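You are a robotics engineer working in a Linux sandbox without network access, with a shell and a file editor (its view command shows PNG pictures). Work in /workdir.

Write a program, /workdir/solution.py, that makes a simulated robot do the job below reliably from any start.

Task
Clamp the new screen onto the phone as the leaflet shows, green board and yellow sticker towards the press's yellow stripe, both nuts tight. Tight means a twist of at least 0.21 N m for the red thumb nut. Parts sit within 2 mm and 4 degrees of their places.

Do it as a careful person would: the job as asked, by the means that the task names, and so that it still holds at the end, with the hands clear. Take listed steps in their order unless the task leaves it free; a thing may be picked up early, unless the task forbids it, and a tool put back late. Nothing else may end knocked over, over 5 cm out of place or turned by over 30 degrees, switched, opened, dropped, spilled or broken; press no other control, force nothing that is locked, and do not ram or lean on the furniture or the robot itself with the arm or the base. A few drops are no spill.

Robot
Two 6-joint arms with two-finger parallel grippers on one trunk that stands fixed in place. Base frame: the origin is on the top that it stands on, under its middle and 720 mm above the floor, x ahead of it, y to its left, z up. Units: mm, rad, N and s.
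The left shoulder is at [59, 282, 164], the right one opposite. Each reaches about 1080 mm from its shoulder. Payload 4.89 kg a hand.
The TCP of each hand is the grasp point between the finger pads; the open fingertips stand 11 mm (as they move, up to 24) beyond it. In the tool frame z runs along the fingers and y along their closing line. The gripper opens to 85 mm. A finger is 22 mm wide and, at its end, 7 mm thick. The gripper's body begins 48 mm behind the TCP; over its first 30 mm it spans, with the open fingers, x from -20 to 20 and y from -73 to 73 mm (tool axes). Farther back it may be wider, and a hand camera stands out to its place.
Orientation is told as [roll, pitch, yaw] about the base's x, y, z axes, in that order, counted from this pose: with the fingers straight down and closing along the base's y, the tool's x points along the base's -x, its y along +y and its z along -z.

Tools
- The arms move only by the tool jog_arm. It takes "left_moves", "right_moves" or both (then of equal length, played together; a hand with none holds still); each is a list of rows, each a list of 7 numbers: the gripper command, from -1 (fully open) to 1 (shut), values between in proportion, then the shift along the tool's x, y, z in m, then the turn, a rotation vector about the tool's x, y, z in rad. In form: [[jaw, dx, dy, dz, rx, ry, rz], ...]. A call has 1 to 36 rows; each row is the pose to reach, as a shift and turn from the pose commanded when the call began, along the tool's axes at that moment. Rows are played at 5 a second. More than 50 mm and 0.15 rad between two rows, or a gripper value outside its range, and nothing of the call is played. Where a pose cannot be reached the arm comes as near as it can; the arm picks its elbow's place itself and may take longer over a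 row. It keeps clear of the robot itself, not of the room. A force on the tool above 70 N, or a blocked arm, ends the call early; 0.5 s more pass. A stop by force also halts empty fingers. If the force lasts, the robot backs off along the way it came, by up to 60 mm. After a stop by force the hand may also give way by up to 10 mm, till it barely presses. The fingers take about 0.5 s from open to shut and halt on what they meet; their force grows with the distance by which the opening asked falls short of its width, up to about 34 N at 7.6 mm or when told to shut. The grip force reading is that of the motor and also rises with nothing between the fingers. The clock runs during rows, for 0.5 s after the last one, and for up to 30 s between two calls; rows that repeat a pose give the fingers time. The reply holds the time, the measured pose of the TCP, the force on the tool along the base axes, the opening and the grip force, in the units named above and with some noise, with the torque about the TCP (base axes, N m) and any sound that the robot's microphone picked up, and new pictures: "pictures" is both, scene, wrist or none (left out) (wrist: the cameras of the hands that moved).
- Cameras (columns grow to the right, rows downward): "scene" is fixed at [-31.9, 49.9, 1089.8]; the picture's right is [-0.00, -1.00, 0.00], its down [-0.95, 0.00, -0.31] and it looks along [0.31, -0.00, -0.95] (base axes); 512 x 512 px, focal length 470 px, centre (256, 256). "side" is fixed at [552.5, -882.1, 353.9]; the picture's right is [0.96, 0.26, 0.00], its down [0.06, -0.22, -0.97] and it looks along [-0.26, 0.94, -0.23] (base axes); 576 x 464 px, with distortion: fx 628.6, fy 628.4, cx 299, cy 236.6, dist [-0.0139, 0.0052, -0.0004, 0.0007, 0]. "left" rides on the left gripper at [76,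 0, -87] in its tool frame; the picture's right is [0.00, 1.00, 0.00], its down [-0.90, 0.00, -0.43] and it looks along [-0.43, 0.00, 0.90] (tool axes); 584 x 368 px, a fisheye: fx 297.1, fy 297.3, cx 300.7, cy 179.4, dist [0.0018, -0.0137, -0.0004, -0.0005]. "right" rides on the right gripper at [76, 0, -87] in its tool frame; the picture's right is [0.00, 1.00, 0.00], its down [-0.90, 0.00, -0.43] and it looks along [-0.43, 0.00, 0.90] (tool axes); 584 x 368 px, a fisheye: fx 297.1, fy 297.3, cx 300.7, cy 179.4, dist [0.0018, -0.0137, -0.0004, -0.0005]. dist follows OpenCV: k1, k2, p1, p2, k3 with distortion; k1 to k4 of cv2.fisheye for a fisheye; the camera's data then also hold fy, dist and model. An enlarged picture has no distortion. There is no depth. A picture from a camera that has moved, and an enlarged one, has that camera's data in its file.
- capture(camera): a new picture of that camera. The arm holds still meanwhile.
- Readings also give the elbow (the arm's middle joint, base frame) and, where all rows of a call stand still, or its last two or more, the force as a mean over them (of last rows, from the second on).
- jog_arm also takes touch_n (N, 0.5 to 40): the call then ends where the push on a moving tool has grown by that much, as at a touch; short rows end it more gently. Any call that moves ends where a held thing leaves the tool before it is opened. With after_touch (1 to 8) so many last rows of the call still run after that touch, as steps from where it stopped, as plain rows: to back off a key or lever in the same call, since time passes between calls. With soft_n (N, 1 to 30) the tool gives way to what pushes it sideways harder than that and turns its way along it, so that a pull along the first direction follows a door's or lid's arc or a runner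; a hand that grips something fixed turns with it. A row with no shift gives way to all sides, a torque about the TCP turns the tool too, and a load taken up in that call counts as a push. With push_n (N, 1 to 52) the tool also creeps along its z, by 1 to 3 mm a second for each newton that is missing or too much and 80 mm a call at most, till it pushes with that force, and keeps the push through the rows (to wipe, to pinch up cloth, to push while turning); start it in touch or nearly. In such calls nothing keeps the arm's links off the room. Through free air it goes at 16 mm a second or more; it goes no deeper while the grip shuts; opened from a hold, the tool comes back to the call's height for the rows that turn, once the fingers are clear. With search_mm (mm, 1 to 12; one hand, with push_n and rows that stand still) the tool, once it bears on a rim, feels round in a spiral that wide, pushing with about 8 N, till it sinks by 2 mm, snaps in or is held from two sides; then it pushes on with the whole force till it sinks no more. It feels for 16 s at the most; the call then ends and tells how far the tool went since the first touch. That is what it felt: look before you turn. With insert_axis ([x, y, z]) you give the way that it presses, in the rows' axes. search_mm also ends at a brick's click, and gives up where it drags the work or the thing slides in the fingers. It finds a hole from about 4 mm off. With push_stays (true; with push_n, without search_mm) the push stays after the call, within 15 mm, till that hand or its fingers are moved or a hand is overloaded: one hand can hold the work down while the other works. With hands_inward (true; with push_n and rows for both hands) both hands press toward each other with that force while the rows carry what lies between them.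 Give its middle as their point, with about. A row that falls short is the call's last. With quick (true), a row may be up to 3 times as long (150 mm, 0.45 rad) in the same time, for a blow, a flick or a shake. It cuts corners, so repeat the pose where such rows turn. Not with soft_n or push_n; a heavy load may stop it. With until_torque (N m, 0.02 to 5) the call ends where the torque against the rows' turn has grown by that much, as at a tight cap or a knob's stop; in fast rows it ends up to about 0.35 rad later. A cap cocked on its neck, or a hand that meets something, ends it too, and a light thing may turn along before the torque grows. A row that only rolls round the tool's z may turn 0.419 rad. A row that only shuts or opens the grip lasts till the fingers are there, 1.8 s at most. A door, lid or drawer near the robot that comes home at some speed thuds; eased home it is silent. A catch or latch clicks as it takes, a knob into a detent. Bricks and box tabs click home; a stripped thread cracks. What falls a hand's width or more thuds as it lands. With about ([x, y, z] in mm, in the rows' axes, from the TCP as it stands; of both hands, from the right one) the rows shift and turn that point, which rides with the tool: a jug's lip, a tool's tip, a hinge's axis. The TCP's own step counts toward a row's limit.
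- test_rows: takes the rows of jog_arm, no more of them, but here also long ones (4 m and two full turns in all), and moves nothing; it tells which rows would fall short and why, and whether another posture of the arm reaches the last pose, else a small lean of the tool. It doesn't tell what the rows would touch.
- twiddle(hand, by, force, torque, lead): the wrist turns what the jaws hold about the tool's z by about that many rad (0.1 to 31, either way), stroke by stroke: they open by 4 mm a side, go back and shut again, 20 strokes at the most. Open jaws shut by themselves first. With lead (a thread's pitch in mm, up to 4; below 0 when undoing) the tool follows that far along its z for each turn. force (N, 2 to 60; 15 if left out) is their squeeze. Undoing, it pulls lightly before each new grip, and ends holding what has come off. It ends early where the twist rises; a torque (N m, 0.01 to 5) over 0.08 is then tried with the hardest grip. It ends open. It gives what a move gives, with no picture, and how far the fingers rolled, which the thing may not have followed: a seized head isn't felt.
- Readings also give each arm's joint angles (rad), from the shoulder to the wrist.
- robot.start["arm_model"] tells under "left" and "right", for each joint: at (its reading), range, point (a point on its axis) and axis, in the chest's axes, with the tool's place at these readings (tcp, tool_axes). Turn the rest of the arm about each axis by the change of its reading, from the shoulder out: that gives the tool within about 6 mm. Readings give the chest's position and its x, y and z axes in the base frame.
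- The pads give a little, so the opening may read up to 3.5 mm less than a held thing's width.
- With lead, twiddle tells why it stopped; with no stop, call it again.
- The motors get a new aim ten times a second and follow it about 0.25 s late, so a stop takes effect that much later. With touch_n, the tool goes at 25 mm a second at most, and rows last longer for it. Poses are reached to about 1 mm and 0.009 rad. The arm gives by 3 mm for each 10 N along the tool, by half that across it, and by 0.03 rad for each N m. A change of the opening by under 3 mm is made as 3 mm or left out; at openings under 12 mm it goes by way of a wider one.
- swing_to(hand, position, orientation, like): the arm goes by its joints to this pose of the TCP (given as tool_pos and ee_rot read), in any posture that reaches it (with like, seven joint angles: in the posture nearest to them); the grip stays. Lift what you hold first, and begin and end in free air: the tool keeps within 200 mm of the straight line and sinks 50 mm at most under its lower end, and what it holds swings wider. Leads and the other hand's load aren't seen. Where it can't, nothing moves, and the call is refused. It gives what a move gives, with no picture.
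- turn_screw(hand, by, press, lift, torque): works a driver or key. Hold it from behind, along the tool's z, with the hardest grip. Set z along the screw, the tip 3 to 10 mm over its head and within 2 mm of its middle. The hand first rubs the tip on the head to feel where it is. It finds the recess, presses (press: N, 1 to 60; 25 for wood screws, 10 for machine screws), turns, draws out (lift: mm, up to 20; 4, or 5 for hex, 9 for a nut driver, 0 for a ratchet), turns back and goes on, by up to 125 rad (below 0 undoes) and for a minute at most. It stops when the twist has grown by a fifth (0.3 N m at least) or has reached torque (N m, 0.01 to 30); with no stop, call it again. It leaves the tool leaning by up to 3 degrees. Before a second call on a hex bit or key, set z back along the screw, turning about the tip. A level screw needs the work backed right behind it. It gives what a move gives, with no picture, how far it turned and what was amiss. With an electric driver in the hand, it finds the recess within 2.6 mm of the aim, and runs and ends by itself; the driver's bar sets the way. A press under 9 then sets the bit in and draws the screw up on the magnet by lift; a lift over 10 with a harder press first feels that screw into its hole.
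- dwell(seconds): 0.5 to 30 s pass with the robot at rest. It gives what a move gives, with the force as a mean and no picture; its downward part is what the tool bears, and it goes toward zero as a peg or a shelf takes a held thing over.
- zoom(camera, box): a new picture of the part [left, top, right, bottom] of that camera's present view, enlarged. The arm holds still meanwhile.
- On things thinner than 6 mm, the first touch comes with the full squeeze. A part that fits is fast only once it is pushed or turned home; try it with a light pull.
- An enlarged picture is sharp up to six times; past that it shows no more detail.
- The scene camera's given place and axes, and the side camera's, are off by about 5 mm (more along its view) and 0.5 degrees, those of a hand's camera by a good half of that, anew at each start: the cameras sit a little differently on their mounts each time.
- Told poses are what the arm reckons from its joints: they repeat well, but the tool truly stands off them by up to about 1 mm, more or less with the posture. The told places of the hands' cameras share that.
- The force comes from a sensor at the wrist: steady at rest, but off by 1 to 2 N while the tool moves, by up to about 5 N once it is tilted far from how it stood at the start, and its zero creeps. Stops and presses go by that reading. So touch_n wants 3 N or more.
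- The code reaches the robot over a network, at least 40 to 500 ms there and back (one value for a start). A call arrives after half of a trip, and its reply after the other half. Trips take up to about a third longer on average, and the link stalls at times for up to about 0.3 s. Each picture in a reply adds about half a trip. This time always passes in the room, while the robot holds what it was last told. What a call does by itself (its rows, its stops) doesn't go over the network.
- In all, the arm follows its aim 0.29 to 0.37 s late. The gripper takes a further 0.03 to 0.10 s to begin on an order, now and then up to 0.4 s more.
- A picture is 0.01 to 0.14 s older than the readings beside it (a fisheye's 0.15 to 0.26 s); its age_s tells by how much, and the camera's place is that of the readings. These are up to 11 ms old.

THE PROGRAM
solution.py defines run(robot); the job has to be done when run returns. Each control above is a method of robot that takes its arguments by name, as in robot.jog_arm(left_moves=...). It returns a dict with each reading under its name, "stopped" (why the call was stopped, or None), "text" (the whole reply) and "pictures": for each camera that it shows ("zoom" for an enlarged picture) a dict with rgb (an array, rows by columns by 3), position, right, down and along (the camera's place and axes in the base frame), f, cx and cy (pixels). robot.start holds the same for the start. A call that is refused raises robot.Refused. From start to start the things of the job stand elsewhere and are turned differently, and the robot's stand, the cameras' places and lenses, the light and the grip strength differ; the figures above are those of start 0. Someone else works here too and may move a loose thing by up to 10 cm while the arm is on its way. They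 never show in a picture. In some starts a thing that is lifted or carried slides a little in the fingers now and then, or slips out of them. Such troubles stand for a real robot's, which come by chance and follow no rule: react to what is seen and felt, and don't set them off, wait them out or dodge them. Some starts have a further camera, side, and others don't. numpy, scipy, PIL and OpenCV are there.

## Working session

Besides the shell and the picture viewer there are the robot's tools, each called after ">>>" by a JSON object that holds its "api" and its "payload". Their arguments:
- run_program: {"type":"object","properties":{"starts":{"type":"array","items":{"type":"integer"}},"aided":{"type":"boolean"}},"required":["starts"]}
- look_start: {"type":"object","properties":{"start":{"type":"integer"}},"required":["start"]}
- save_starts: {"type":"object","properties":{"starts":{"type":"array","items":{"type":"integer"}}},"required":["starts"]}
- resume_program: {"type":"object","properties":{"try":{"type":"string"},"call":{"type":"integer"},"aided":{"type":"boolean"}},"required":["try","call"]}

Start 0 reads:
time: 0.0
left_tool_pos: [580.7, 282.4, 332.7]
left_ee_rot: [0.0, 0.0, 0.0]
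left_contact_force: [0.0, 0.0, 0.0]
left_torque: [0.0, 0.0, 0.0]
left_gripper_width: 85.3
left_grip_force: 0.0
left_joint angles: [0.007, 0.07, 0.0, 1.534, 1.604, 1.571, 0.007]
left_elbow: [90.0, 413.0, 587.9]
right_tool_pos: [670.6, -298.2, 267.4]
right_ee_rot: [0.0, 0.0, 0.0]
right_contact_force: [0.0, 0.0, 0.0]
right_torque: [0.0, 0.0, 0.0]
right_gripper_width: 85.3
right_grip_force: 0.1
right_joint angles: [-0.019, 0.29, 0.0, 1.44, 1.73, 1.571, -0.019]
right_elbow: [180.9, -415.1, 570.8]
chest position: [0.0, 0.0, 163.8]
chest axes: [[1.0, -0.0002, 0.0], [0.0002, 1.0, 0.0], [0.0, 0.0, 1.0]]
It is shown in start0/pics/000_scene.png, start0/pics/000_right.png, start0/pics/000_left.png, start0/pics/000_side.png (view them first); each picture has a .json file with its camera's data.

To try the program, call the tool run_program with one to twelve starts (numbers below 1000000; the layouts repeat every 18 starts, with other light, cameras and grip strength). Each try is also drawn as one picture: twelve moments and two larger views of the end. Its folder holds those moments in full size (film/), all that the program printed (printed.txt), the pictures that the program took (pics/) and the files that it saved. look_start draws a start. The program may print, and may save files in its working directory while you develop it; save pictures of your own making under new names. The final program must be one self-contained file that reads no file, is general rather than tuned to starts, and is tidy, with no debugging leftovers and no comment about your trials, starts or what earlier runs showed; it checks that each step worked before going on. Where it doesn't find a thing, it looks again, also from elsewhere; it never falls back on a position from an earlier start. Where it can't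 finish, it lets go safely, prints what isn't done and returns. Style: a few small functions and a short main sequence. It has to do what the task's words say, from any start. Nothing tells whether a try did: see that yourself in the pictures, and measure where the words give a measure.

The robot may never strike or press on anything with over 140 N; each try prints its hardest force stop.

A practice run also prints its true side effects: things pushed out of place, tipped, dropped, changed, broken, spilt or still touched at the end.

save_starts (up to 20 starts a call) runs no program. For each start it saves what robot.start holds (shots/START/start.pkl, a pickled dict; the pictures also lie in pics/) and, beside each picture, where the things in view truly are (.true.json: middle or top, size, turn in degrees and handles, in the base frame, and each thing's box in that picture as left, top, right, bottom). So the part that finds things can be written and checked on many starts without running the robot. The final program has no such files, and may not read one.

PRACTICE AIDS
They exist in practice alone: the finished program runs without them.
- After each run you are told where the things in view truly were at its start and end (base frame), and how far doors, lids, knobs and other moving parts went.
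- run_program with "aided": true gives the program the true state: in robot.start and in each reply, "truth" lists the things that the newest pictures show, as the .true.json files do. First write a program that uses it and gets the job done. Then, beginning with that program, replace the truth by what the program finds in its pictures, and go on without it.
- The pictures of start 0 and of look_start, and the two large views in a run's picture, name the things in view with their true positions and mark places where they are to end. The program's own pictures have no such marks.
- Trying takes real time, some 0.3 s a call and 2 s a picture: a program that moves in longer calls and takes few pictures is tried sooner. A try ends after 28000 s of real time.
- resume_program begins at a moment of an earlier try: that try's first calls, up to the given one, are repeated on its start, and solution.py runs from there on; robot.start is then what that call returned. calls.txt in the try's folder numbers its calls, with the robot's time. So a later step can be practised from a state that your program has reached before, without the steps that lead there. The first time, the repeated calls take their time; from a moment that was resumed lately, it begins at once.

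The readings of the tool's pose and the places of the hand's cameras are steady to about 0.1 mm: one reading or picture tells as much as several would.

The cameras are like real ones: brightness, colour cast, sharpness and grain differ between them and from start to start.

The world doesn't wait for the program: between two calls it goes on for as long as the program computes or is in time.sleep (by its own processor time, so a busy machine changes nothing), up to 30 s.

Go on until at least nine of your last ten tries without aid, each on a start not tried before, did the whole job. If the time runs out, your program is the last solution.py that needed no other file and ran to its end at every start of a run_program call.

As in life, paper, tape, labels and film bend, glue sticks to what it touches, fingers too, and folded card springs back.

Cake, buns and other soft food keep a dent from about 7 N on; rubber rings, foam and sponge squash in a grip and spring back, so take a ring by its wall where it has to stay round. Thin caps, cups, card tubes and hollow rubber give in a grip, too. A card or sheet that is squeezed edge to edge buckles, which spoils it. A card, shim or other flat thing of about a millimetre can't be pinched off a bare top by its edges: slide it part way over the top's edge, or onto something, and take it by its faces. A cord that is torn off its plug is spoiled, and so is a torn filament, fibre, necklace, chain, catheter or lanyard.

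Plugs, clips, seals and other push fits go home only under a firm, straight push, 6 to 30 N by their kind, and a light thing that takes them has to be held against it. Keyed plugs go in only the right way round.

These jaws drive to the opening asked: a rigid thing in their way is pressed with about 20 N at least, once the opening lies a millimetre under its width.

```bash
cd /workdir; ls -laR . | head -60; cat start0/pics/*.json; nproc; free -g; python3 -c "import cv2, numpy, scipy; print(cv2.__version__, numpy.__version__, scipy.__version__)"
```

```text
.:
total 16
drwxr-xr-x  4 agent agent 4096 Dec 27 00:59 .
drwxr-xr-x 22 root  root  4096 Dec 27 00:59 ..
drwxr-xr-x  2 agent agent 4096 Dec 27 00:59 pics
drwxr-xr-x  3 agent agent 4096 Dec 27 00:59 start0

./pics:
total 8
drwxr-xr-x 2 agent agent 4096 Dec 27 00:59 .
drwxr-xr-x 4 agent agent 4096 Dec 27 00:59 ..

./start0:
total 12
drwxr-xr-x 3 agent agent 4096 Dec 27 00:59 .
drwxr-xr-x 4 agent agent 4096 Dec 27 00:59 ..
drwxr-xr-x 2 agent agent 4096 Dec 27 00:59 pics

./start0/pics:
total 1384
drwxr-xr-x 2 agent agent   4096 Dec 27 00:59 .
drwxr-xr-x 3 agent agent   4096 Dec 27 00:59 ..
-rw-r--r-- 1 agent agent    271 Jan  1  1970 000_left.json
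-rw-r--r-- 1 agent agent 344870 Jan  1  1970 000_left.png
-rw-r--r-- 1 agent agent    273 Jan  1  1970 000_right.json
-rw-r--r-- 1 agent agent 252344 Jan  1  1970 000_right.png
-rw-r--r-- 1 agent agent    193 Jan  1  1970 000_scene.json
-rw-r--r-- 1 agent agent 434920 Jan  1  1970 000_scene.png
-rw-r--r-- 1 agent agent    272 Jan  1  1970 000_side.json
-rw-r--r-- 1 agent agent 351349 Jan  1  1970 000_side.png
{"position": [505.5, 283.0, 419.2], "right": [-0.0002, 1.0, -0.001], "down": [0.9024, 0.0005, 0.4309], "along": [0.4309, -0.0008, -0.9024], "f": 297.1, "cx": 300.7, "cy": 179.4, "fy": 297.3, "dist": [0.0018, -0.0137, -0.0004, -0.0005], "model": "fisheye", "age_s": 0.232}{"position": [595.2, -297.2, 353.6], "right": [0.0004, 1.0, -0.0001], "down": [0.9025, -0.0003, 0.4306], "along": [0.4306, -0.0003, -0.9025], "f": 297.1, "cx": 300.7, "cy": 179.4, "fy": 297.3, "dist": [0.0018, -0.0137, -0.0004, -0.0005], "model": "fisheye", "age_s": 0.246}{"position": [-31.9, 49.9, 1089.8], "right": [-0.0024, -1.0, 0.0], "down": [-0.9509, 0.0022, -0.3096], "along": [0.3096, -0.0007, -0.9509], "f": 469.8, "cx": 256.0, "cy": 256.0, "age_s": 0.093}{"position": [552.5, -882.1, 353.9], "right": [0.9645, 0.2641, 0.0], "down": [0.0605, -0.221, -0.9734], "along": [-0.2571, 0.9388, -0.2291], "f": 628.6, "cx": 299.0, "cy": 236.6, "fy": 628.4, "dist": [-0.0139, 0.0052, -0.0004, 0.0007, 0], "model": "radial", "age_s": 0.09}2
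               total        used        free      shared  buff/cache   available
Mem:               3           0           3           0           0           3
Swap:              0           0           0
4.12.0 2.3.5 1.16.1
```

View /workdir/start0/pics/000_scene.png

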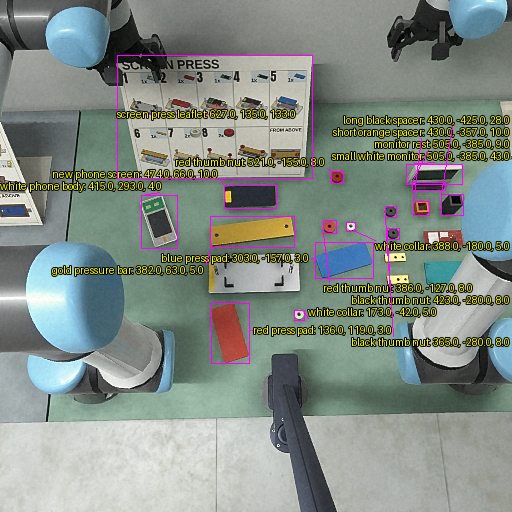

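View /workdir/start0/pics/000_right.png

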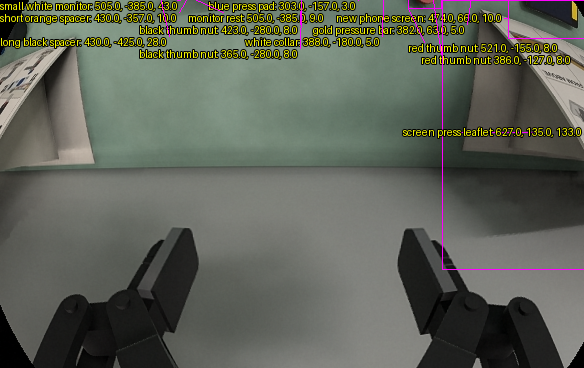

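View /workdir/start0/pics/000_left.png

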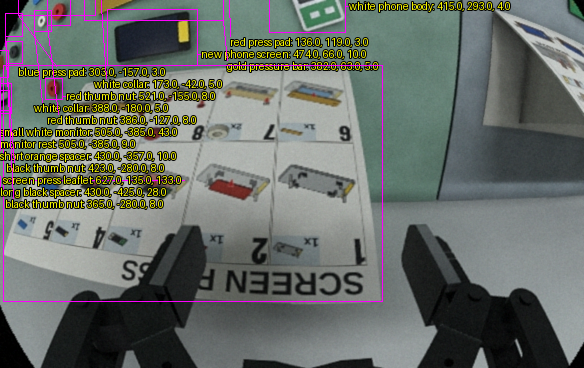

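View /workdir/start0/pics/000_side.png

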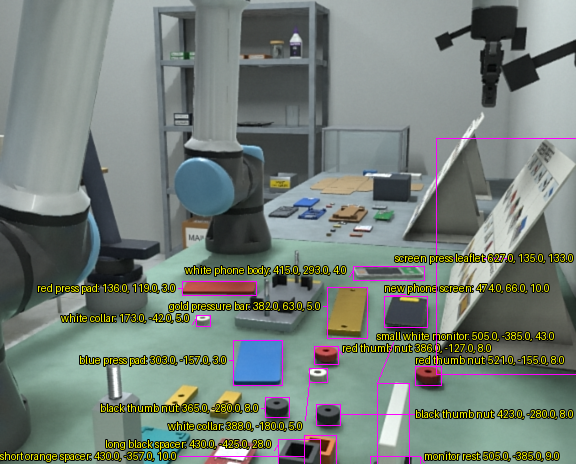

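>>> {"api": "save_starts", "payload": {"starts": [0,1,2,3,4,5,6,7,8,9,10,11,12,13,14,15,16,17]}}

```text
shots/0: start.pkl, pics/000_scene.true.json, pics/000_right.true.json, pics/000_left.true.json, pics/000_side.true.json
shots/1: start.pkl, pics/000_scene.true.json, pics/000_right.true.json, pics/000_left.true.json, pics/000_side.true.json
shots/2: start.pkl, pics/000_scene.true.json, pics/000_right.true.json, pics/000_left.true.json, pics/000_side.true.json
shots/3: start.pkl, pics/000_scene.true.json, pics/000_right.true.json, pics/000_left.true.json, pics/000_side.true.json
shots/4: start.pkl, pics/000_scene.true.json, pics/000_right.true.json, pics/000_left.true.json, pics/000_side.true.json
shots/5: start.pkl, pics/000_scene.true.json, pics/000_right.true.json, pics/000_left.true.json, pics/000_side.true.json
shots/6: start.pkl, pics/000_scene.true.json, pics/000_right.true.json, pics/000_left.true.json, pics/000_side.true.json
shots/7: start.pkl, pics/000_scene.true.json, pics/000_right.true.json, pics/000_left.true.json, pics/000_side.true.json
shots/8: start.pkl, pics/000_scene.true.json, pics/000_right.true.json, pics/000_left.true.json, pics/000_side.true.json
shots/9: start.pkl, pics/000_scene.true.json, pics/000_right.true.json, pics/000_left.true.json, pics/000_side.true.json
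shots/10: start.pkl, pics/000_scene.true.json, pics/000_right.true.json, pics/000_left.true.json, pics/000_side.true.json
shots/11: start.pkl, pics/000_scene.true.json, pics/000_right.true.json, pics/000_left.true.json, pics/000_side.true.json
shots/12: start.pkl, pics/000_scene.true.json, pics/000_right.true.json, pics/000_left.true.json, pics/000_side.true.json
shots/13: start.pkl, pics/000_scene.true.json, pics/000_right.true.json, pics/000_left.true.json, pics/000_side.true.json
shots/14: start.pkl, pics/000_scene.true.json, pics/000_right.true.json, pics/000_left.true.json, pics/000_side.true.json
shots/15: start.pkl, pics/000_scene.true.json, pics/000_right.true.json, pics/000_left.true.json, pics/000_side.true.json
shots/16: start.pkl, pics/000_scene.true.json, pics/000_right.true.json, pics/000_left.true.json, pics/000_side.true.json
shots/17: start.pkl, pics/000_scene.true.json, pics/000_right.true.json, pics/000_left.true.json, pics/000_side.true.json
```

```bash
cd /workdir; ls shots/0/pics; cat shots/0/pics/000_scene.true.json; echo; python3 -c "
import pickle
d=pickle.load(open('shots/0/start.pkl','rb'))
for k,v in d.items():
    if k=='pictures':
        for c,p in v.items(): print(c,{a:(b if a!='rgb' else b.shape) for a,b in p.items()})
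    else: print(k,repr(v))
"
```

```text
000_left.json
000_left.png
000_left.true.json
000_right.json
000_right.png
000_right.true.json
000_scene.json
000_scene.png
000_scene.true.json
000_side.json
000_side.png
000_side.true.json
{"time_s": 0.0, "things": [{"name": "red press pad", "centre": [136.0, 119.0, 3.0], "size": [128.0, 58.0, 6.0], "yaw": 15.0, "tilt": 0, "foot_top_z": [0.0, 6.0], "box": [211, 303, 249, 363]}, {"name": "white phone body", "centre": [415.0, 293.0, 4.0], "size": [128.0, 58.0, 8.0], "yaw": -160.0, "tilt": 0, "foot_top_z": [0.0, 8.0], "box": [141, 195, 177, 248]}, {"name": "new phone screen", "centre": [474.0, 66.0, 10.0], "size": [128.0, 58.0, 4.0], "yaw": -89.0, "tilt": 0, "foot_top_z": [8.0, 12.0], "box": [224, 185, 276, 208]}, {"name": "blue press pad", "centre": [303.0, -157.0, 3.0], "size": [128.0, 58.0, 6.0], "yaw": -74.0, "tilt": 0, "foot_top_z": [0.0, 6.0], "box": [315, 242, 373, 278]}, {"name": "gold pressure bar", "centre": [382.0, 63.0, 5.0], "size": [202.0, 50.0, 10.0], "yaw": -84.0, "tilt": 0, "foot_top_z": [0.0, 10.0], "box": [210, 216, 294, 247]}, {"name": "white collar", "centre": [388.0, -180.0, 5.0], "size": [22.0, 22.0, 9.0], "yaw": 31.0, "tilt": 0, "foot_top_z": [0.0, 9.0], "box": [346, 222, 355, 231]}, {"name": "white collar", "centre": [173.0, -42.0, 5.0], "size": [22.0, 22.0, 9.0], "yaw": 117.0, "tilt": 0, "foot_top_z": [0.0, 9.0], "box": [294, 310, 304, 320]}, {"name": "red thumb nut", "centre": [521.0, -155.0, 8.0], "size": [30.0, 30.0, 15.0], "yaw": 83.0, "tilt": 0, "foot_top_z": [0.0, 15.0], "box": [331, 171, 343, 183]}, {"name": "red thumb nut", "centre": [386.0, -127.0, 8.0], "size": [30.0, 30.0, 15.0], "yaw": -69.0, "tilt": 0, "foot_top_z": [0.0, 15.0], "box": [323, 220, 336, 233]}, {"name": "small white monitor", "centre":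 [505.0, -385.0, 43.0], "size": [110.0, 14.0, 78.0], "yaw": -90.0, "tilt": 0, "foot_top_z": [4.0, 82.0], "box": [406, 164, 462, 184]}, {"name": "screen press leaflet", "centre": [627.0, 135.0, 133.0], "size": [420.0, 193.0, 265.0], "yaw": -91.0, "tilt": 0, "foot_top_z": [0.0, 265.0], "box": [117, 55, 312, 178]}, {"name": "monitor rest", "centre": [505.0, -385.0, 9.0], "size": [80.0, 44.0, 18.0], "yaw": -90.0, "tilt": 0, "foot_top_z": [0.0, 18.0], "box": [412, 182, 445, 190]}, {"name": "short orange spacer", "centre": [430.0, -357.0, 10.0], "size": [30.0, 30.0, 20.0], "yaw": -90.0, "tilt": 0, "foot_top_z": [0.0, 20.0], "box": [413, 201, 429, 215]}, {"name": "black thumb nut", "centre": [423.0, -280.0, 8.0], "size": [26.0, 26.0, 15.0], "yaw": -90.0, "tilt": 0, "foot_top_z": [0.0, 15.0], "box": [385, 206, 396, 217]}, {"name": "long black spacer", "centre": [430.0, -425.0, 28.0], "size": [30.0, 30.0, 55.0], "yaw": -90.0, "tilt": 0, "foot_top_z": [0.0, 55.0], "box": [441, 194, 463, 215]}, {"name": "black thumb nut", "centre": [365.0, -280.0, 8.0], "size": [26.0, 26.0, 15.0], "yaw": -90.0, "tilt": 0, "foot_top_z": [0.0, 15.0], "box": [387, 228, 399, 239]}]}
stopped None
text 'time: 0.0\nleft_tool_pos: [580.7, 282.4, 332.7]\nleft_ee_rot: [0.0, 0.0, 0.0]\nleft_contact_force: [0.0, 0.0, 0.0]\nleft_torque: [0.0, 0.0, 0.0]\nleft_gripper_width: 85.3\nleft_grip_force: 0.0\nleft_joint angles: [0.007, 0.07, 0.0, 1.534, 1.604, 1.571, 0.007]\nleft_elbow: [90.0, 413.0, 587.9]\nright_tool_pos: [670.6, -298.2, 267.4]\nright_ee_rot: [0.0, 0.0, 0.0]\nright_contact_force: [0.0, 0.0, 0.0]\nright_torque: [0.0, 0.0, 0.0]\nright_gripper_width: 85.3\nright_grip_force: 0.1\nright_joint angles: [-0.019, 0.29, 0.0, 1.44, 1.73, 1.571, -0.019]\nright_elbow: [180.9, -415.1, 570.8]\nchest position: [0.0,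 0.0, 163.8]\nchest axes: [[1.0, -0.0002, 0.0], [0.0002, 1.0, 0.0], [0.0, 0.0, 1.0]]'
time 0.0
left_tool_pos [580.7, 282.4, 332.7]
left_ee_rot [0.0, 0.0, 0.0]
left_contact_force [0.0, 0.0, 0.0]
left_torque [0.0, 0.0, 0.0]
left_gripper_width 85.3
left_grip_force 0.0
left_joint angles [0.007, 0.07, 0.0, 1.534, 1.604, 1.571, 0.007]
left_elbow [90.0, 413.0, 587.9]
right_tool_pos [670.6, -298.2, 267.4]
right_ee_rot [0.0, 0.0, 0.0]
right_contact_force [0.0, 0.0, 0.0]
right_torque [0.0, 0.0, 0.0]
right_gripper_width 85.3
right_grip_force 0.1
right_joint angles [-0.019, 0.29, 0.0, 1.44, 1.73, 1.571, -0.019]
right_elbow [180.9, -415.1, 570.8]
chest position [0.0, 0.0, 163.8]
chest axes [[1.0, -0.0002, 0.0], [0.0002, 1.0, 0.0], [0.0, 0.0, 1.0]]
scene {'position': array([ -31.9,   49.9, 1089.8]), 'right': array([-0.0024, -1.    ,  0.    ]), 'down': array([-0.9509,  0.0022, -0.3096]), 'along': array([ 3.096e-01, -7.000e-04, -9.509e-01]), 'f': 469.8, 'cx': 256.0, 'cy': 256.0, 'age_s': 0.093, 'rgb': (512, 512, 3)}
right {'position': array([ 595.2, -297.2,  353.6]), 'right': array([ 4.e-04,  1.e+00, -1.e-04]), 'down': array([ 9.025e-01, -3.000e-04,  4.306e-01]), 'along': array([ 4.306e-01, -3.000e-04, -9.025e-01]), 'f': 297.1, 'cx': 300.7, 'cy': 179.4, 'fy': 297.3, 'dist': array([ 0.0018, -0.0137, -0.0004, -0.0005]), 'model': 'fisheye', 'age_s': 0.246, 'rgb': (368, 584, 3)}
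left {'position': array([505.5, 283. , 419.2]), 'right': array([-2.e-04,  1.e+00, -1.e-03]), 'down': array([9.024e-01, 5.000e-04, 4.309e-01]), 'along': array([ 4.309e-01, -8.000e-04, -9.024e-01]), 'f': 297.1, 'cx': 300.7, 'cy': 179.4, 'fy': 297.3, 'dist': array([ 0.0018, -0.0137, -0.0004, -0.0005]), 'model': 'fisheye', 'age_s': 0.232, 'rgb': (368, 584, 3)}
side {'position': array([ 552.5, -882.1,  353.9]), 'right': array([0.9645, 0.2641, 0.    ]), 'down': array([ 0.0605, -0.221 , -0.9734]), 'along': array([-0.2571,  0.9388, -0.2291]), 'f': 628.6, 'cx': 299.0, 'cy': 236.6, 'fy': 628.4, 'dist': array([-0.0139,  0.0052, -0.0004,  0.0007,  0.    ]), 'model': 'radial', 'age_s': 0.09, 'rgb': (464, 576, 3)}
arm_model {'left': {'at': [0.00681, 0.07016, 0.0, 1.53397, 1.60466, 1.57062, 0.00698], 'range': [[-2.96706, 2.96706], [-1.65806, 1.95477], [0.0, 0.0], [0.03491, 2.86234], [-1.15192, 4.76475], [-2.96706, 2.96706], [-3.05433, 3.05433]], 'point': [[60.0, 420.0, 0.0], [59.1, 282.0, 0.0], [59.1, 282.0, 0.0], [89.8, 412.8, 424.0], [481.5, 410.1, 410.9], [480.7, 283.1, 410.9], [580.7, 282.4, 310.9]], 'axis': [[0.0, 0.0, -1.0], [0.0069, 1.0, 0.0], [0.0, 0.0, 0.0], [0.0069, 1.0, 0.0], [-0.0069, -1.0, 0.0], [1.0, -0.0069, 0.0005], [-0.0005, 0.0002, 1.0]], 'slides': [False, False, False, False, False, False, False], 'tcp': [580.8, 282.4, 168.9], 'tool_axes': [[-1.0, -0.0001, -0.0005], [-0.0001, 1.0, -0.0002], [0.0005, -0.0002, -1.0]]}, 'right': {'at': [-0.01972, 0.28938, 0.0, 1.43972, 1.72945, 1.57045, -0.01937], 'range': [[-2.96706, 2.96706], [-1.65806, 1.95477], [0.0, 0.0], [0.03491, 2.86234], [-1.15192, 4.76475], [-2.96706, 2.96706], [-3.05433, 3.05433]], 'point': [[60.0, -420.0, 0.0], [62.7, -282.0, 0.0], [62.7, -282.0, 0.0], [181.4, -415.4, 407.4], [568.4, -423.0, 345.6], [570.9,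 -296.1, 345.6], [670.9, -298.0, 245.6]], 'axis': [[0.0, 0.0, 1.0], [0.0198, 0.9998, 0.0], [0.0, 0.0, 0.0], [0.0198, 0.9998, 0.0], [-0.0198, -0.9998, 0.0], [-0.9998, 0.0198, -0.0003], [0.0003, 0.0003, -1.0]], 'slides': [False, False, False, False, False, False, False], 'tcp': [671.0, -298.0, 103.5], 'tool_axes': [[-1.0, 0.0005, -0.0003], [0.0005, 1.0, 0.0003], [0.0003, 0.0003, -1.0]]}}
```

```bash
cd /workdir; mkdir -p v; python3 -c "
from PIL import Image
for k in range(3):
    M=Image.new('RGB',(512*3,512*2))
    for i in range(6):
        M.paste(Image.open(f'shots/{k*6+i}/pics/000_scene.png'),(512*(i%3),512*(i//3)))
    M.save(f'v/scenes{k}.png')
"
```

```text
(no output)
```

View /workdir/v/scenes0.png

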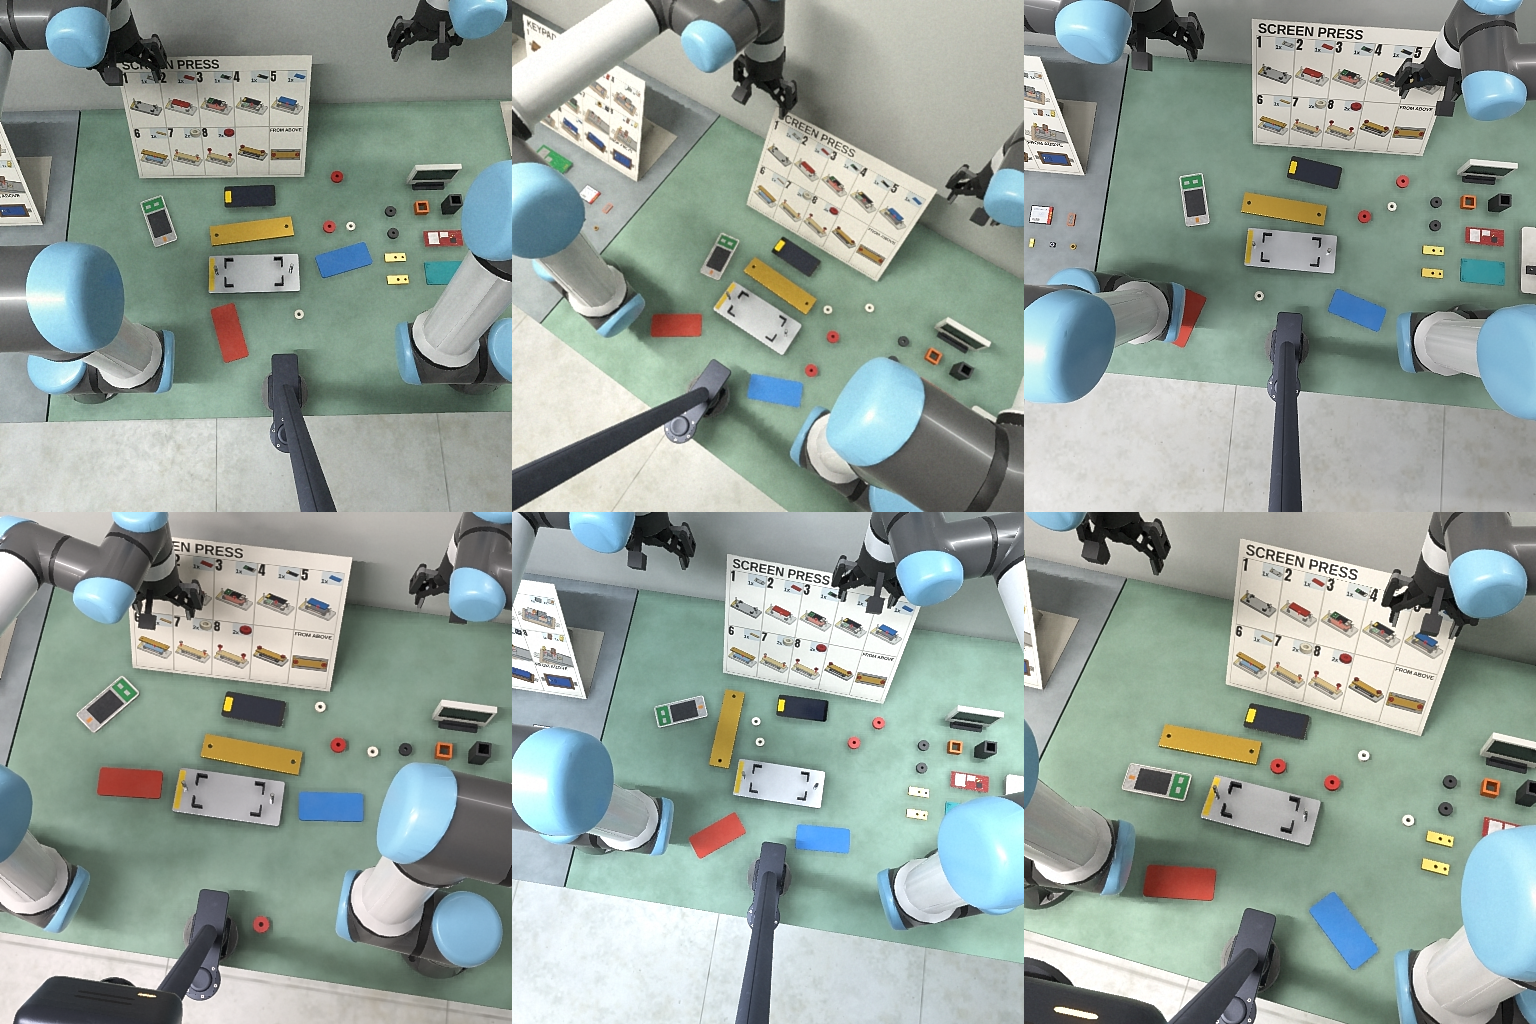

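View /workdir/v/scenes1.png

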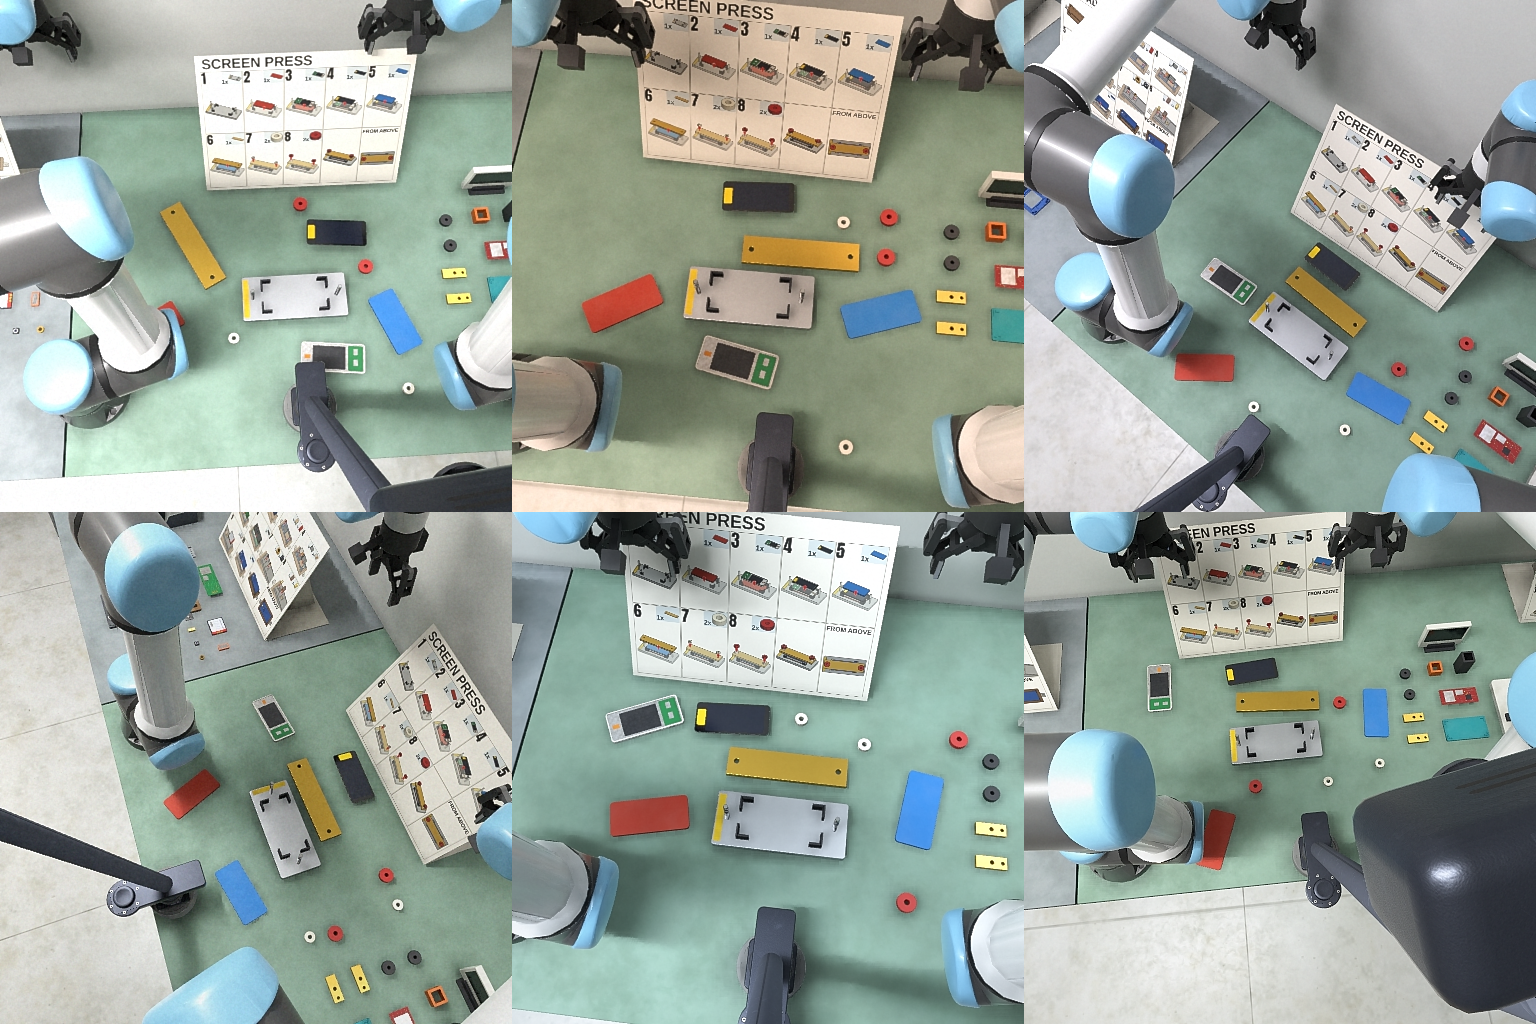

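View /workdir/v/scenes2.png

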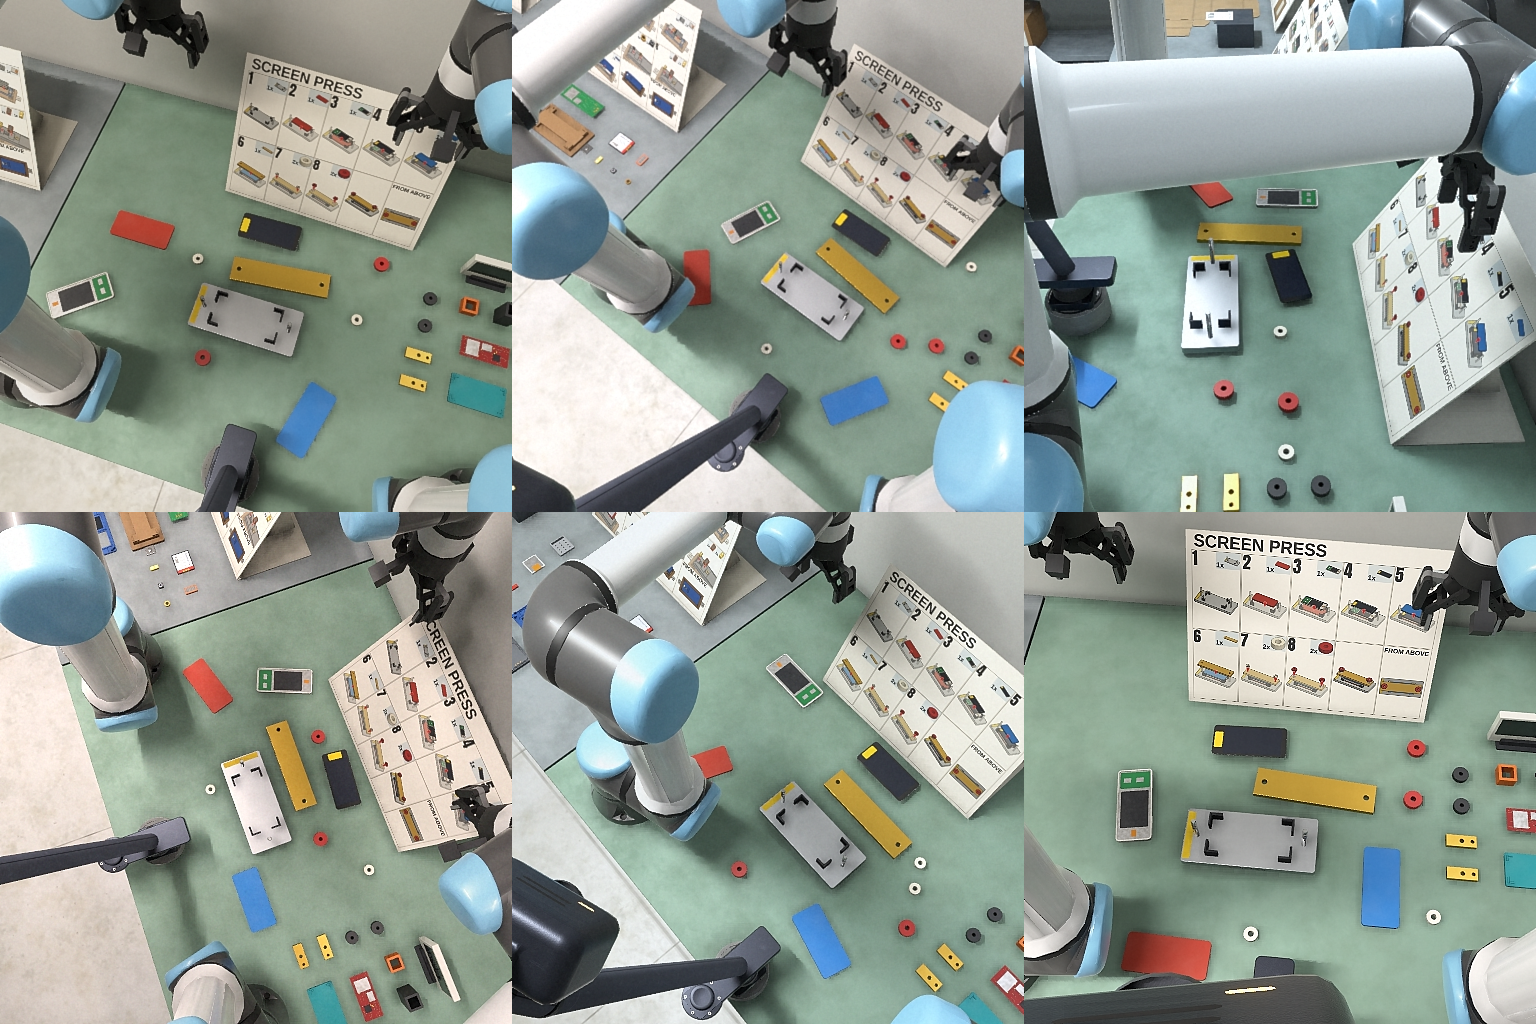

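```bash
cd /workdir; cat > tab.py <<'E'
import json,glob,pickle
for s in range(18):
    th={}
    for f in glob.glob(f'shots/{s}/pics/*.true.json'):
        for t in json.load(open(f))['things']:
            th[(t['name'],tuple(t['centre']))]=t
    d=pickle.load(open(f'shots/{s}/start.pkl','rb'))
    print('==',s,list(d['pictures']),d['left_tool_pos'],d['right_tool_pos'],d['chest position'],d['pictures']['scene']['position'],d['pictures']['scene']['f'])
    print('   ','; '.join(f"{k[0]} {[int(x) for x in k[1]]} {int(t['yaw'])}" for k,t in sorted(th.items()) if any(w in k[0] for w in ['press','phone','collar','red thumb'])))
names={}
for f in glob.glob('shots/*/pics/*.true.json'):
    for t in json.load(open(f))['things']:
        names.setdefault(t['name'],[]).append(t)
for n,l in names.items(): print(n,len(l),l[0]['size'],l[0]['centre'],l[0]['yaw'],set(l[0])-{'name','centre','size','yaw','tilt','foot_top_z','box'})
E
python3 tab.py
```

```text
== 0 ['scene', 'right', 'left', 'side'] [580.7, 282.4, 332.7] [670.6, -298.2, 267.4] [0.0, 0.0, 163.8] [ -31.9   49.9 1089.8] 469.8
    blue press pad [303, -157, 3] -74; gold pressure bar [382, 63, 5] -84; new phone screen [474, 66, 10] -89; red press pad [136, 119, 3] 15; red thumb nut [386, -127, 8] -69; red thumb nut [521, -155, 8] 83; screen press leaflet [627, 135, 133] -91; white collar [173, -42, 5] 117; white collar [388, -180, 5] 31; white phone body [415, 293, 4] -160
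== 1 ['scene', 'right', 'left', 'side'] [570.3, 212.7, 334.0] [596.4, -278.2, 309.2] [0.1, -0.1, 164.1] [  35.4 -151.8 1075.3] 423.1
    blue press pad [98, -126, 3] -66; gold pressure bar [327, 9, 5] -93; new phone screen [418, 16, 10] -93; red press pad [92, 172, 3] 124; red thumb nut [185, -174, 8] -113; red thumb nut [285, -177, 8] -58; screen press leaflet [574, 10, 133] -90; white collar [340, -131, 5] 58; white collar [403, -218, 5] -81; white phone body [307, 189, 4] -171
== 2 ['scene', 'right', 'left', 'side'] [496.0, 262.1, 348.5] [513.9, -225.9, 253.2] [0.2, 0.1, 163.9] [  42.6   23.9 1075.9] 454.6
    blue press pad [97, -158, 3] 73; gold pressure bar [323, 35, 5] -95; new phone screen [420, -31, 10] -99; red press pad [42, 244, 3] 162; red thumb nut [321, -159, 8] -93; red thumb nut [417, -247, 8] -122; screen press leaflet [582, -81, 133] -89; white collar [109, 74, 5] 108; white collar [354, -225, 5] 172; white phone body [326, 254, 4] -165
== 3 ['scene', 'right', 'left', 'side'] [537.6, 160.6, 247.0] [613.4, -336.2, 261.5] [-0.0, -0.2, 164.1] [ -83.6 -102.3 1375.1] 703.4
    blue press pad [283, -194, 3] -83; gold pressure bar [368, -21, 5] -93; new phone screen [466, -11, 10] -93; red press pad [274, 212, 3] 95; red thumb nut [35, -89, 8] 58; red thumb nut [412, -194, 8] -14; screen press leaflet [623, 48, 133] -89; white collar [410, -265, 5] 163; white collar [492, -148, 5] -131; white phone body [435, 291, 4] 143
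== 4 ['scene', 'right', 'left', 'side'] [568.4, 304.4, 319.3] [551.2, -102.4, 311.8] [0.0, -0.0, 164.1] [  24.9    7.6 1074.2] 443.2
    blue press pad [107, -113, 3] -86; gold pressure bar [342, 161, 5] 178; new phone screen [423, -19, 10] -89; red press pad [75, 137, 3] -51; red thumb nut [353, -158, 8] 17; red thumb nut [414, -214, 8] 76; screen press leaflet [575, -16, 133] -93; white collar [319, 73, 5] 157; white collar [371, 92, 5] 42; white phone body [367, 285, 4] -67
== 5 ['scene', 'right', 'left', 'side'] [534.8, 350.0, 312.7] [542.2, -143.2, 301.6] [-0.0, 0.0, 163.9] [ -70.9  -76.7 1042.3] 574.3
    blue press pad [96, -140, 3] 51; gold pressure bar [382, 198, 5] -87; new phone screen [465, 82, 10] -89; red press pad [101, 166, 3] -79; red thumb nut [361, -59, 8] 80; red thumb nut [368, 52, 8] 159; screen press leaflet [614, -3, 133] -92; white collar [325, -216, 5] -153; white collar [437, -107, 5] -117; white phone body [276, 273, 4] 94
== 6 ['scene', 'right', 'left', 'side'] [634.8, 450.5, 276.1] [607.2, -186.3, 294.1] [-0.1, -0.0, 163.9] [ -81.9  108.7 1146.7] 567.9
    blue press pad [161, -192, 3] 22; gold pressure bar [350, 218, 5] -152; new phone screen [358, -91, 10] -95; red press pad [174, 305, 3] 120; red thumb nut [279, -145, 8] -124; red thumb nut [429, -20, 8] -16; screen press leaflet [571, -28, 133] -91; white collar [25, -199, 5] -74; white collar [144, 138, 5] 122; white phone body [94, -58, 4] 84
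== 7 ['scene', 'right', 'left', 'side'] [491.5, 269.4, 344.3] [524.7, -197.7, 316.8] [-0.0, 0.0, 164.1] [ -44.1    3.3 1068.3] 656.1
    blue press pad [266, -162, 3] 109; gold pressure bar [361, -20, 5] -90; new phone screen [460, 63, 10] -87; red press pad [245, 274, 3] -60; red thumb nut [365, -167, 8] 46; red thumb nut [441, -170, 8] -167; screen press leaflet [613, 69, 133] -92; white collar [44, -114, 5] -26; white collar [426, -91, 5] 88; white phone body [162, 69, 4] 79
== 8 ['scene', 'right', 'left', 'side'] [644.3, 398.0, 334.1] [555.8, -75.4, 335.4] [-0.0, 0.1, 164.0] [  28.9  -84.5 1136.1] 514.3
    blue press pad [271, -158, 3] -82; gold pressure bar [375, 59, 5] -93; new phone screen [452, 97, 10] -92; red press pad [89, 177, 3] 127; red thumb nut [347, -158, 8] 32; red thumb nut [487, -245, 8] 162; screen press leaflet [605, 55, 133] -89; white collar [91, 39, 5] -71; white collar [173, -140, 5] -40; white phone body [274, 265, 4] 93
== 9 ['scene', 'right', 'left', 'side'] [597.3, 395.6, 310.8] [537.4, -161.7, 290.2] [0.1, -0.1, 164.0] [  83.3 -240.3 1043.5] 484.2
    blue press pad [136, -42, 3] -78; gold pressure bar [363, 105, 5] -89; new phone screen [472, 125, 10] -92; red press pad [101, 209, 3] 23; red thumb nut [291, -186, 8] 85; red thumb nut [442, -112, 8] -128; screen press leaflet [628, 92, 133] -90; white collar [240, -175, 5] 140; white collar [439, -176, 5] -164; white phone body [350, 340, 4] 97
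== 10 ['scene', 'right', 'left', 'side'] [504.8, 244.7, 265.6] [519.5, -211.6, 297.5] [-0.2, -0.1, 163.9] [-62.8  -4.1 971. ] 616.9
    blue press pad [277, -215, 3] 171; gold pressure bar [325, 10, 5] -90; new phone screen [402, 114, 10] -86; red press pad [215, 226, 3] 103; red thumb nut [120, -197, 8] -167; red thumb nut [407, -276, 8] 80; screen press leaflet [565, 92, 133] -91; white collar [381, -117, 5] -101; white collar [417, -5, 5] -89; white phone body [387, 266, 4] 115
== 11 ['scene', 'right', 'left', 'side'] [501.7, 250.6, 331.3] [541.7, -146.8, 270.9] [0.1, 0.0, 164.1] [-133.    87.  1020.7] 461.0
    blue press pad [329, -191, 3] -7; gold pressure bar [381, 44, 5] -94; new phone screen [468, 101, 10] -85; red press pad [58, 215, 3] -20; red thumb nut [169, 116, 8] -83; red thumb nut [361, -106, 8] -4; screen press leaflet [628, 73, 133] -88; white collar [165, -52, 5] 156; white collar [197, -178, 5] -31; white phone body [449, 332, 4] 0
== 12 ['scene', 'right', 'left', 'side'] [590.5, 295.5, 323.0] [539.4, -152.6, 329.1] [0.0, -0.0, 164.1] [ 45.6 -31.3 974. ] 501.2
    blue press pad [127, -105, 3] 164; gold pressure bar [378, 21, 5] -84; new phone screen [468, 70, 10] -89; red press pad [393, 332, 3] -90; red thumb nut [175, 116, 8] -1; red thumb nut [466, -171, 8] 89; screen press leaflet [623, -21, 133] -92; white collar [337, -150, 5] 18; white collar [365, 195, 5] 29; white phone body [220, 395, 4] 129
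== 13 ['scene', 'right', 'left', 'side'] [494.4, 263.8, 344.4] [554.5, -85.1, 243.8] [0.0, 0.0, 164.2] [ -36.   -72.3 1044. ] 494.4
    blue press pad [148, -138, 3] 149; gold pressure bar [373, 10, 5] -97; new phone screen [462, 60, 10] -90; red press pad [153, 288, 3] 43; red thumb nut [301, -142, 8] 93; red thumb nut [342, -210, 8] -129; screen press leaflet [617, 68, 133] -94; white collar [121, 66, 5] -35; white collar [544, -181, 5] -20; white phone body [331, 277, 4] 158
== 14 ['scene', 'right', 'left', 'side'] [582.1, 477.0, 257.8] [541.5, -148.5, 310.6] [-0.0, -0.0, 164.1] [ 291.1 -669.1  754.2] 585.4
    blue press pad [13, -134, 3] 148; gold pressure bar [291, 185, 5] -6; new phone screen [357, 64, 10] -80; red press pad [204, 342, 3] -60; red thumb nut [244, -174, 8] 142; red thumb nut [339, -201, 8] 172; screen press leaflet [579, -66, 133] -91; white collar [331, -278, 5] -76; white collar [336, -64, 5] 85; white phone body [372, 296, 4] 175
== 15 ['scene', 'right', 'left', 'side'] [579.8, 230.2, 303.1] [532.6, -176.9, 257.6] [-0.0, 0.0, 164.0] [ 210.3  -62.3 1016.9] 451.9
    blue press pad [147, -187, 3] 90; gold pressure bar [325, 61, 5] -91; new phone screen [419, -8, 10] -96; red press pad [210, 303, 3] -73; red thumb nut [327, -115, 8] 65; red thumb nut [405, 100, 8] 127; screen press leaflet [574, 10, 133] -90; white collar [136, 71, 5] -17; white collar [403, -213, 5] 106; white phone body [381, 252, 4] -22
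== 16 ['scene', 'right', 'left', 'side'] [555.5, 415.0, 248.1] [537.8, -159.0, 290.5] [-0.0, 0.0, 164.0] [ -64.3 -154.4 1332.3] 703.4
    blue press pad [148, -52, 3] -103; gold pressure bar [384, 70, 5] 89; new phone screen [477, 107, 10] -91; red press pad [195, 366, 3] -21; red thumb nut [119, 148, 8] -147; red thumb nut [281, -141, 8] 108; screen press leaflet [620, 142, 133] -90; white collar [347, -98, 5] 61; white collar [390, -70, 5] -86; white phone body [476, 389, 4] 89
== 17 ['scene', 'right', 'left', 'side'] [583.3, 329.1, 259.6] [517.3, -218.0, 287.3] [0.0, -0.2, 163.8] [-113.1  -21.  1050.1] 683.3
    blue press pad [218, -153, 3] 0; gold pressure bar [373, -37, 5] -95; new phone screen [454, 82, 10] -88; red press pad [81, 165, 3] 88; red thumb nut [369, -200, 8] 36; red thumb nut [467, -206, 8] -51; screen press leaflet [623, -11, 133] -91; white collar [124, 43, 5] -21; white collar [176, -234, 5] 42; white phone body [320, 259, 4] -171
red press pad 72 [128.0, 58.0, 6.0] [274.0, 212.0, 3.0] 95.0 set()
white phone body 72 [128.0, 58.0, 8.0] [435.0, 291.0, 4.0] 143.0 set()
new phone screen 72 [128.0, 58.0, 4.0] [466.0, -11.0, 10.0] -93.0 set()
blue press pad 72 [128.0, 58.0, 6.0] [283.0, -194.0, 3.0] -83.0 set()
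gold pressure bar 72 [202.0, 50.0, 10.0] [368.0, -21.0, 5.0] -93.0 set()
white collar 144 [22.0, 22.0, 9.0] [492.0, -148.0, 5.0] -131.0 set()
red thumb nut 144 [30.0, 30.0, 15.0] [412.0, -194.0, 8.0] -14.0 set()
screen press leaflet 72 [420.0, 193.0, 265.0] [623.0, 48.0, 133.0] -89.0 set()
small white monitor 72 [110.0, 14.0, 78.0] [505.0, -435.0, 43.0] -90.0 set()
monitor rest 64 [80.0, 44.0, 18.0] [505.0, -435.0, 9.0] -90.0 set()
screen rest 16 [96.0, 34.0, 8.0] [466.0, -11.0, 4.0] -93.0 set()
black thumb nut 140 [26.0, 26.0, 15.0] [423.0, -330.0, 8.0] -90.0 set()
short orange spacer 64 [30.0, 30.0, 20.0] [430.0, -407.0, 10.0] -90.0 set()
long black spacer 28 [30.0, 30.0, 55.0] [430.0, -475.0, 28.0] -90.0 set()
gold board clamp 20 [49.0, 20.0, 8.0] [305.0, -280.0, 4.0] -90.0 set()
keypad mobile leaflet 8 [420.0, 193.0, 265.0] [459.0, 740.0, 133.0] -90.0 set()
orange ringer 4 [16.0, 30.0, 6.0] [250.0, 545.0, 3.0] -90.0 set()
```

```bash
cd /workdir; cat > solution.py <<'E'
import numpy as np, pickle
from PIL import Image
def run(robot):
    def z(cam,box,name):
        r=robot.zoom(camera=cam,box=box)
        p=r['pictures']['zoom']
        print(name,{a:(b if a!='rgb' else b.shape) for a,b in p.items()})
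        print(r['text'])
    z('scene',[185,10,455,230],'leaf')
    z('scene',[165,15,295,125],'leaf1')
    z('scene',[280,25,410,135],'leaf2')
    z('scene',[165,105,295,215],'leaf3')
    z('scene',[280,105,410,215],'leaf4')
    z('scene',[145,265,305,385],'press')
    z('scene',[175,200,275,270],'screen')
    z('scene',[80,240,170,340],'phone')
E
```

```text
(no output)
```

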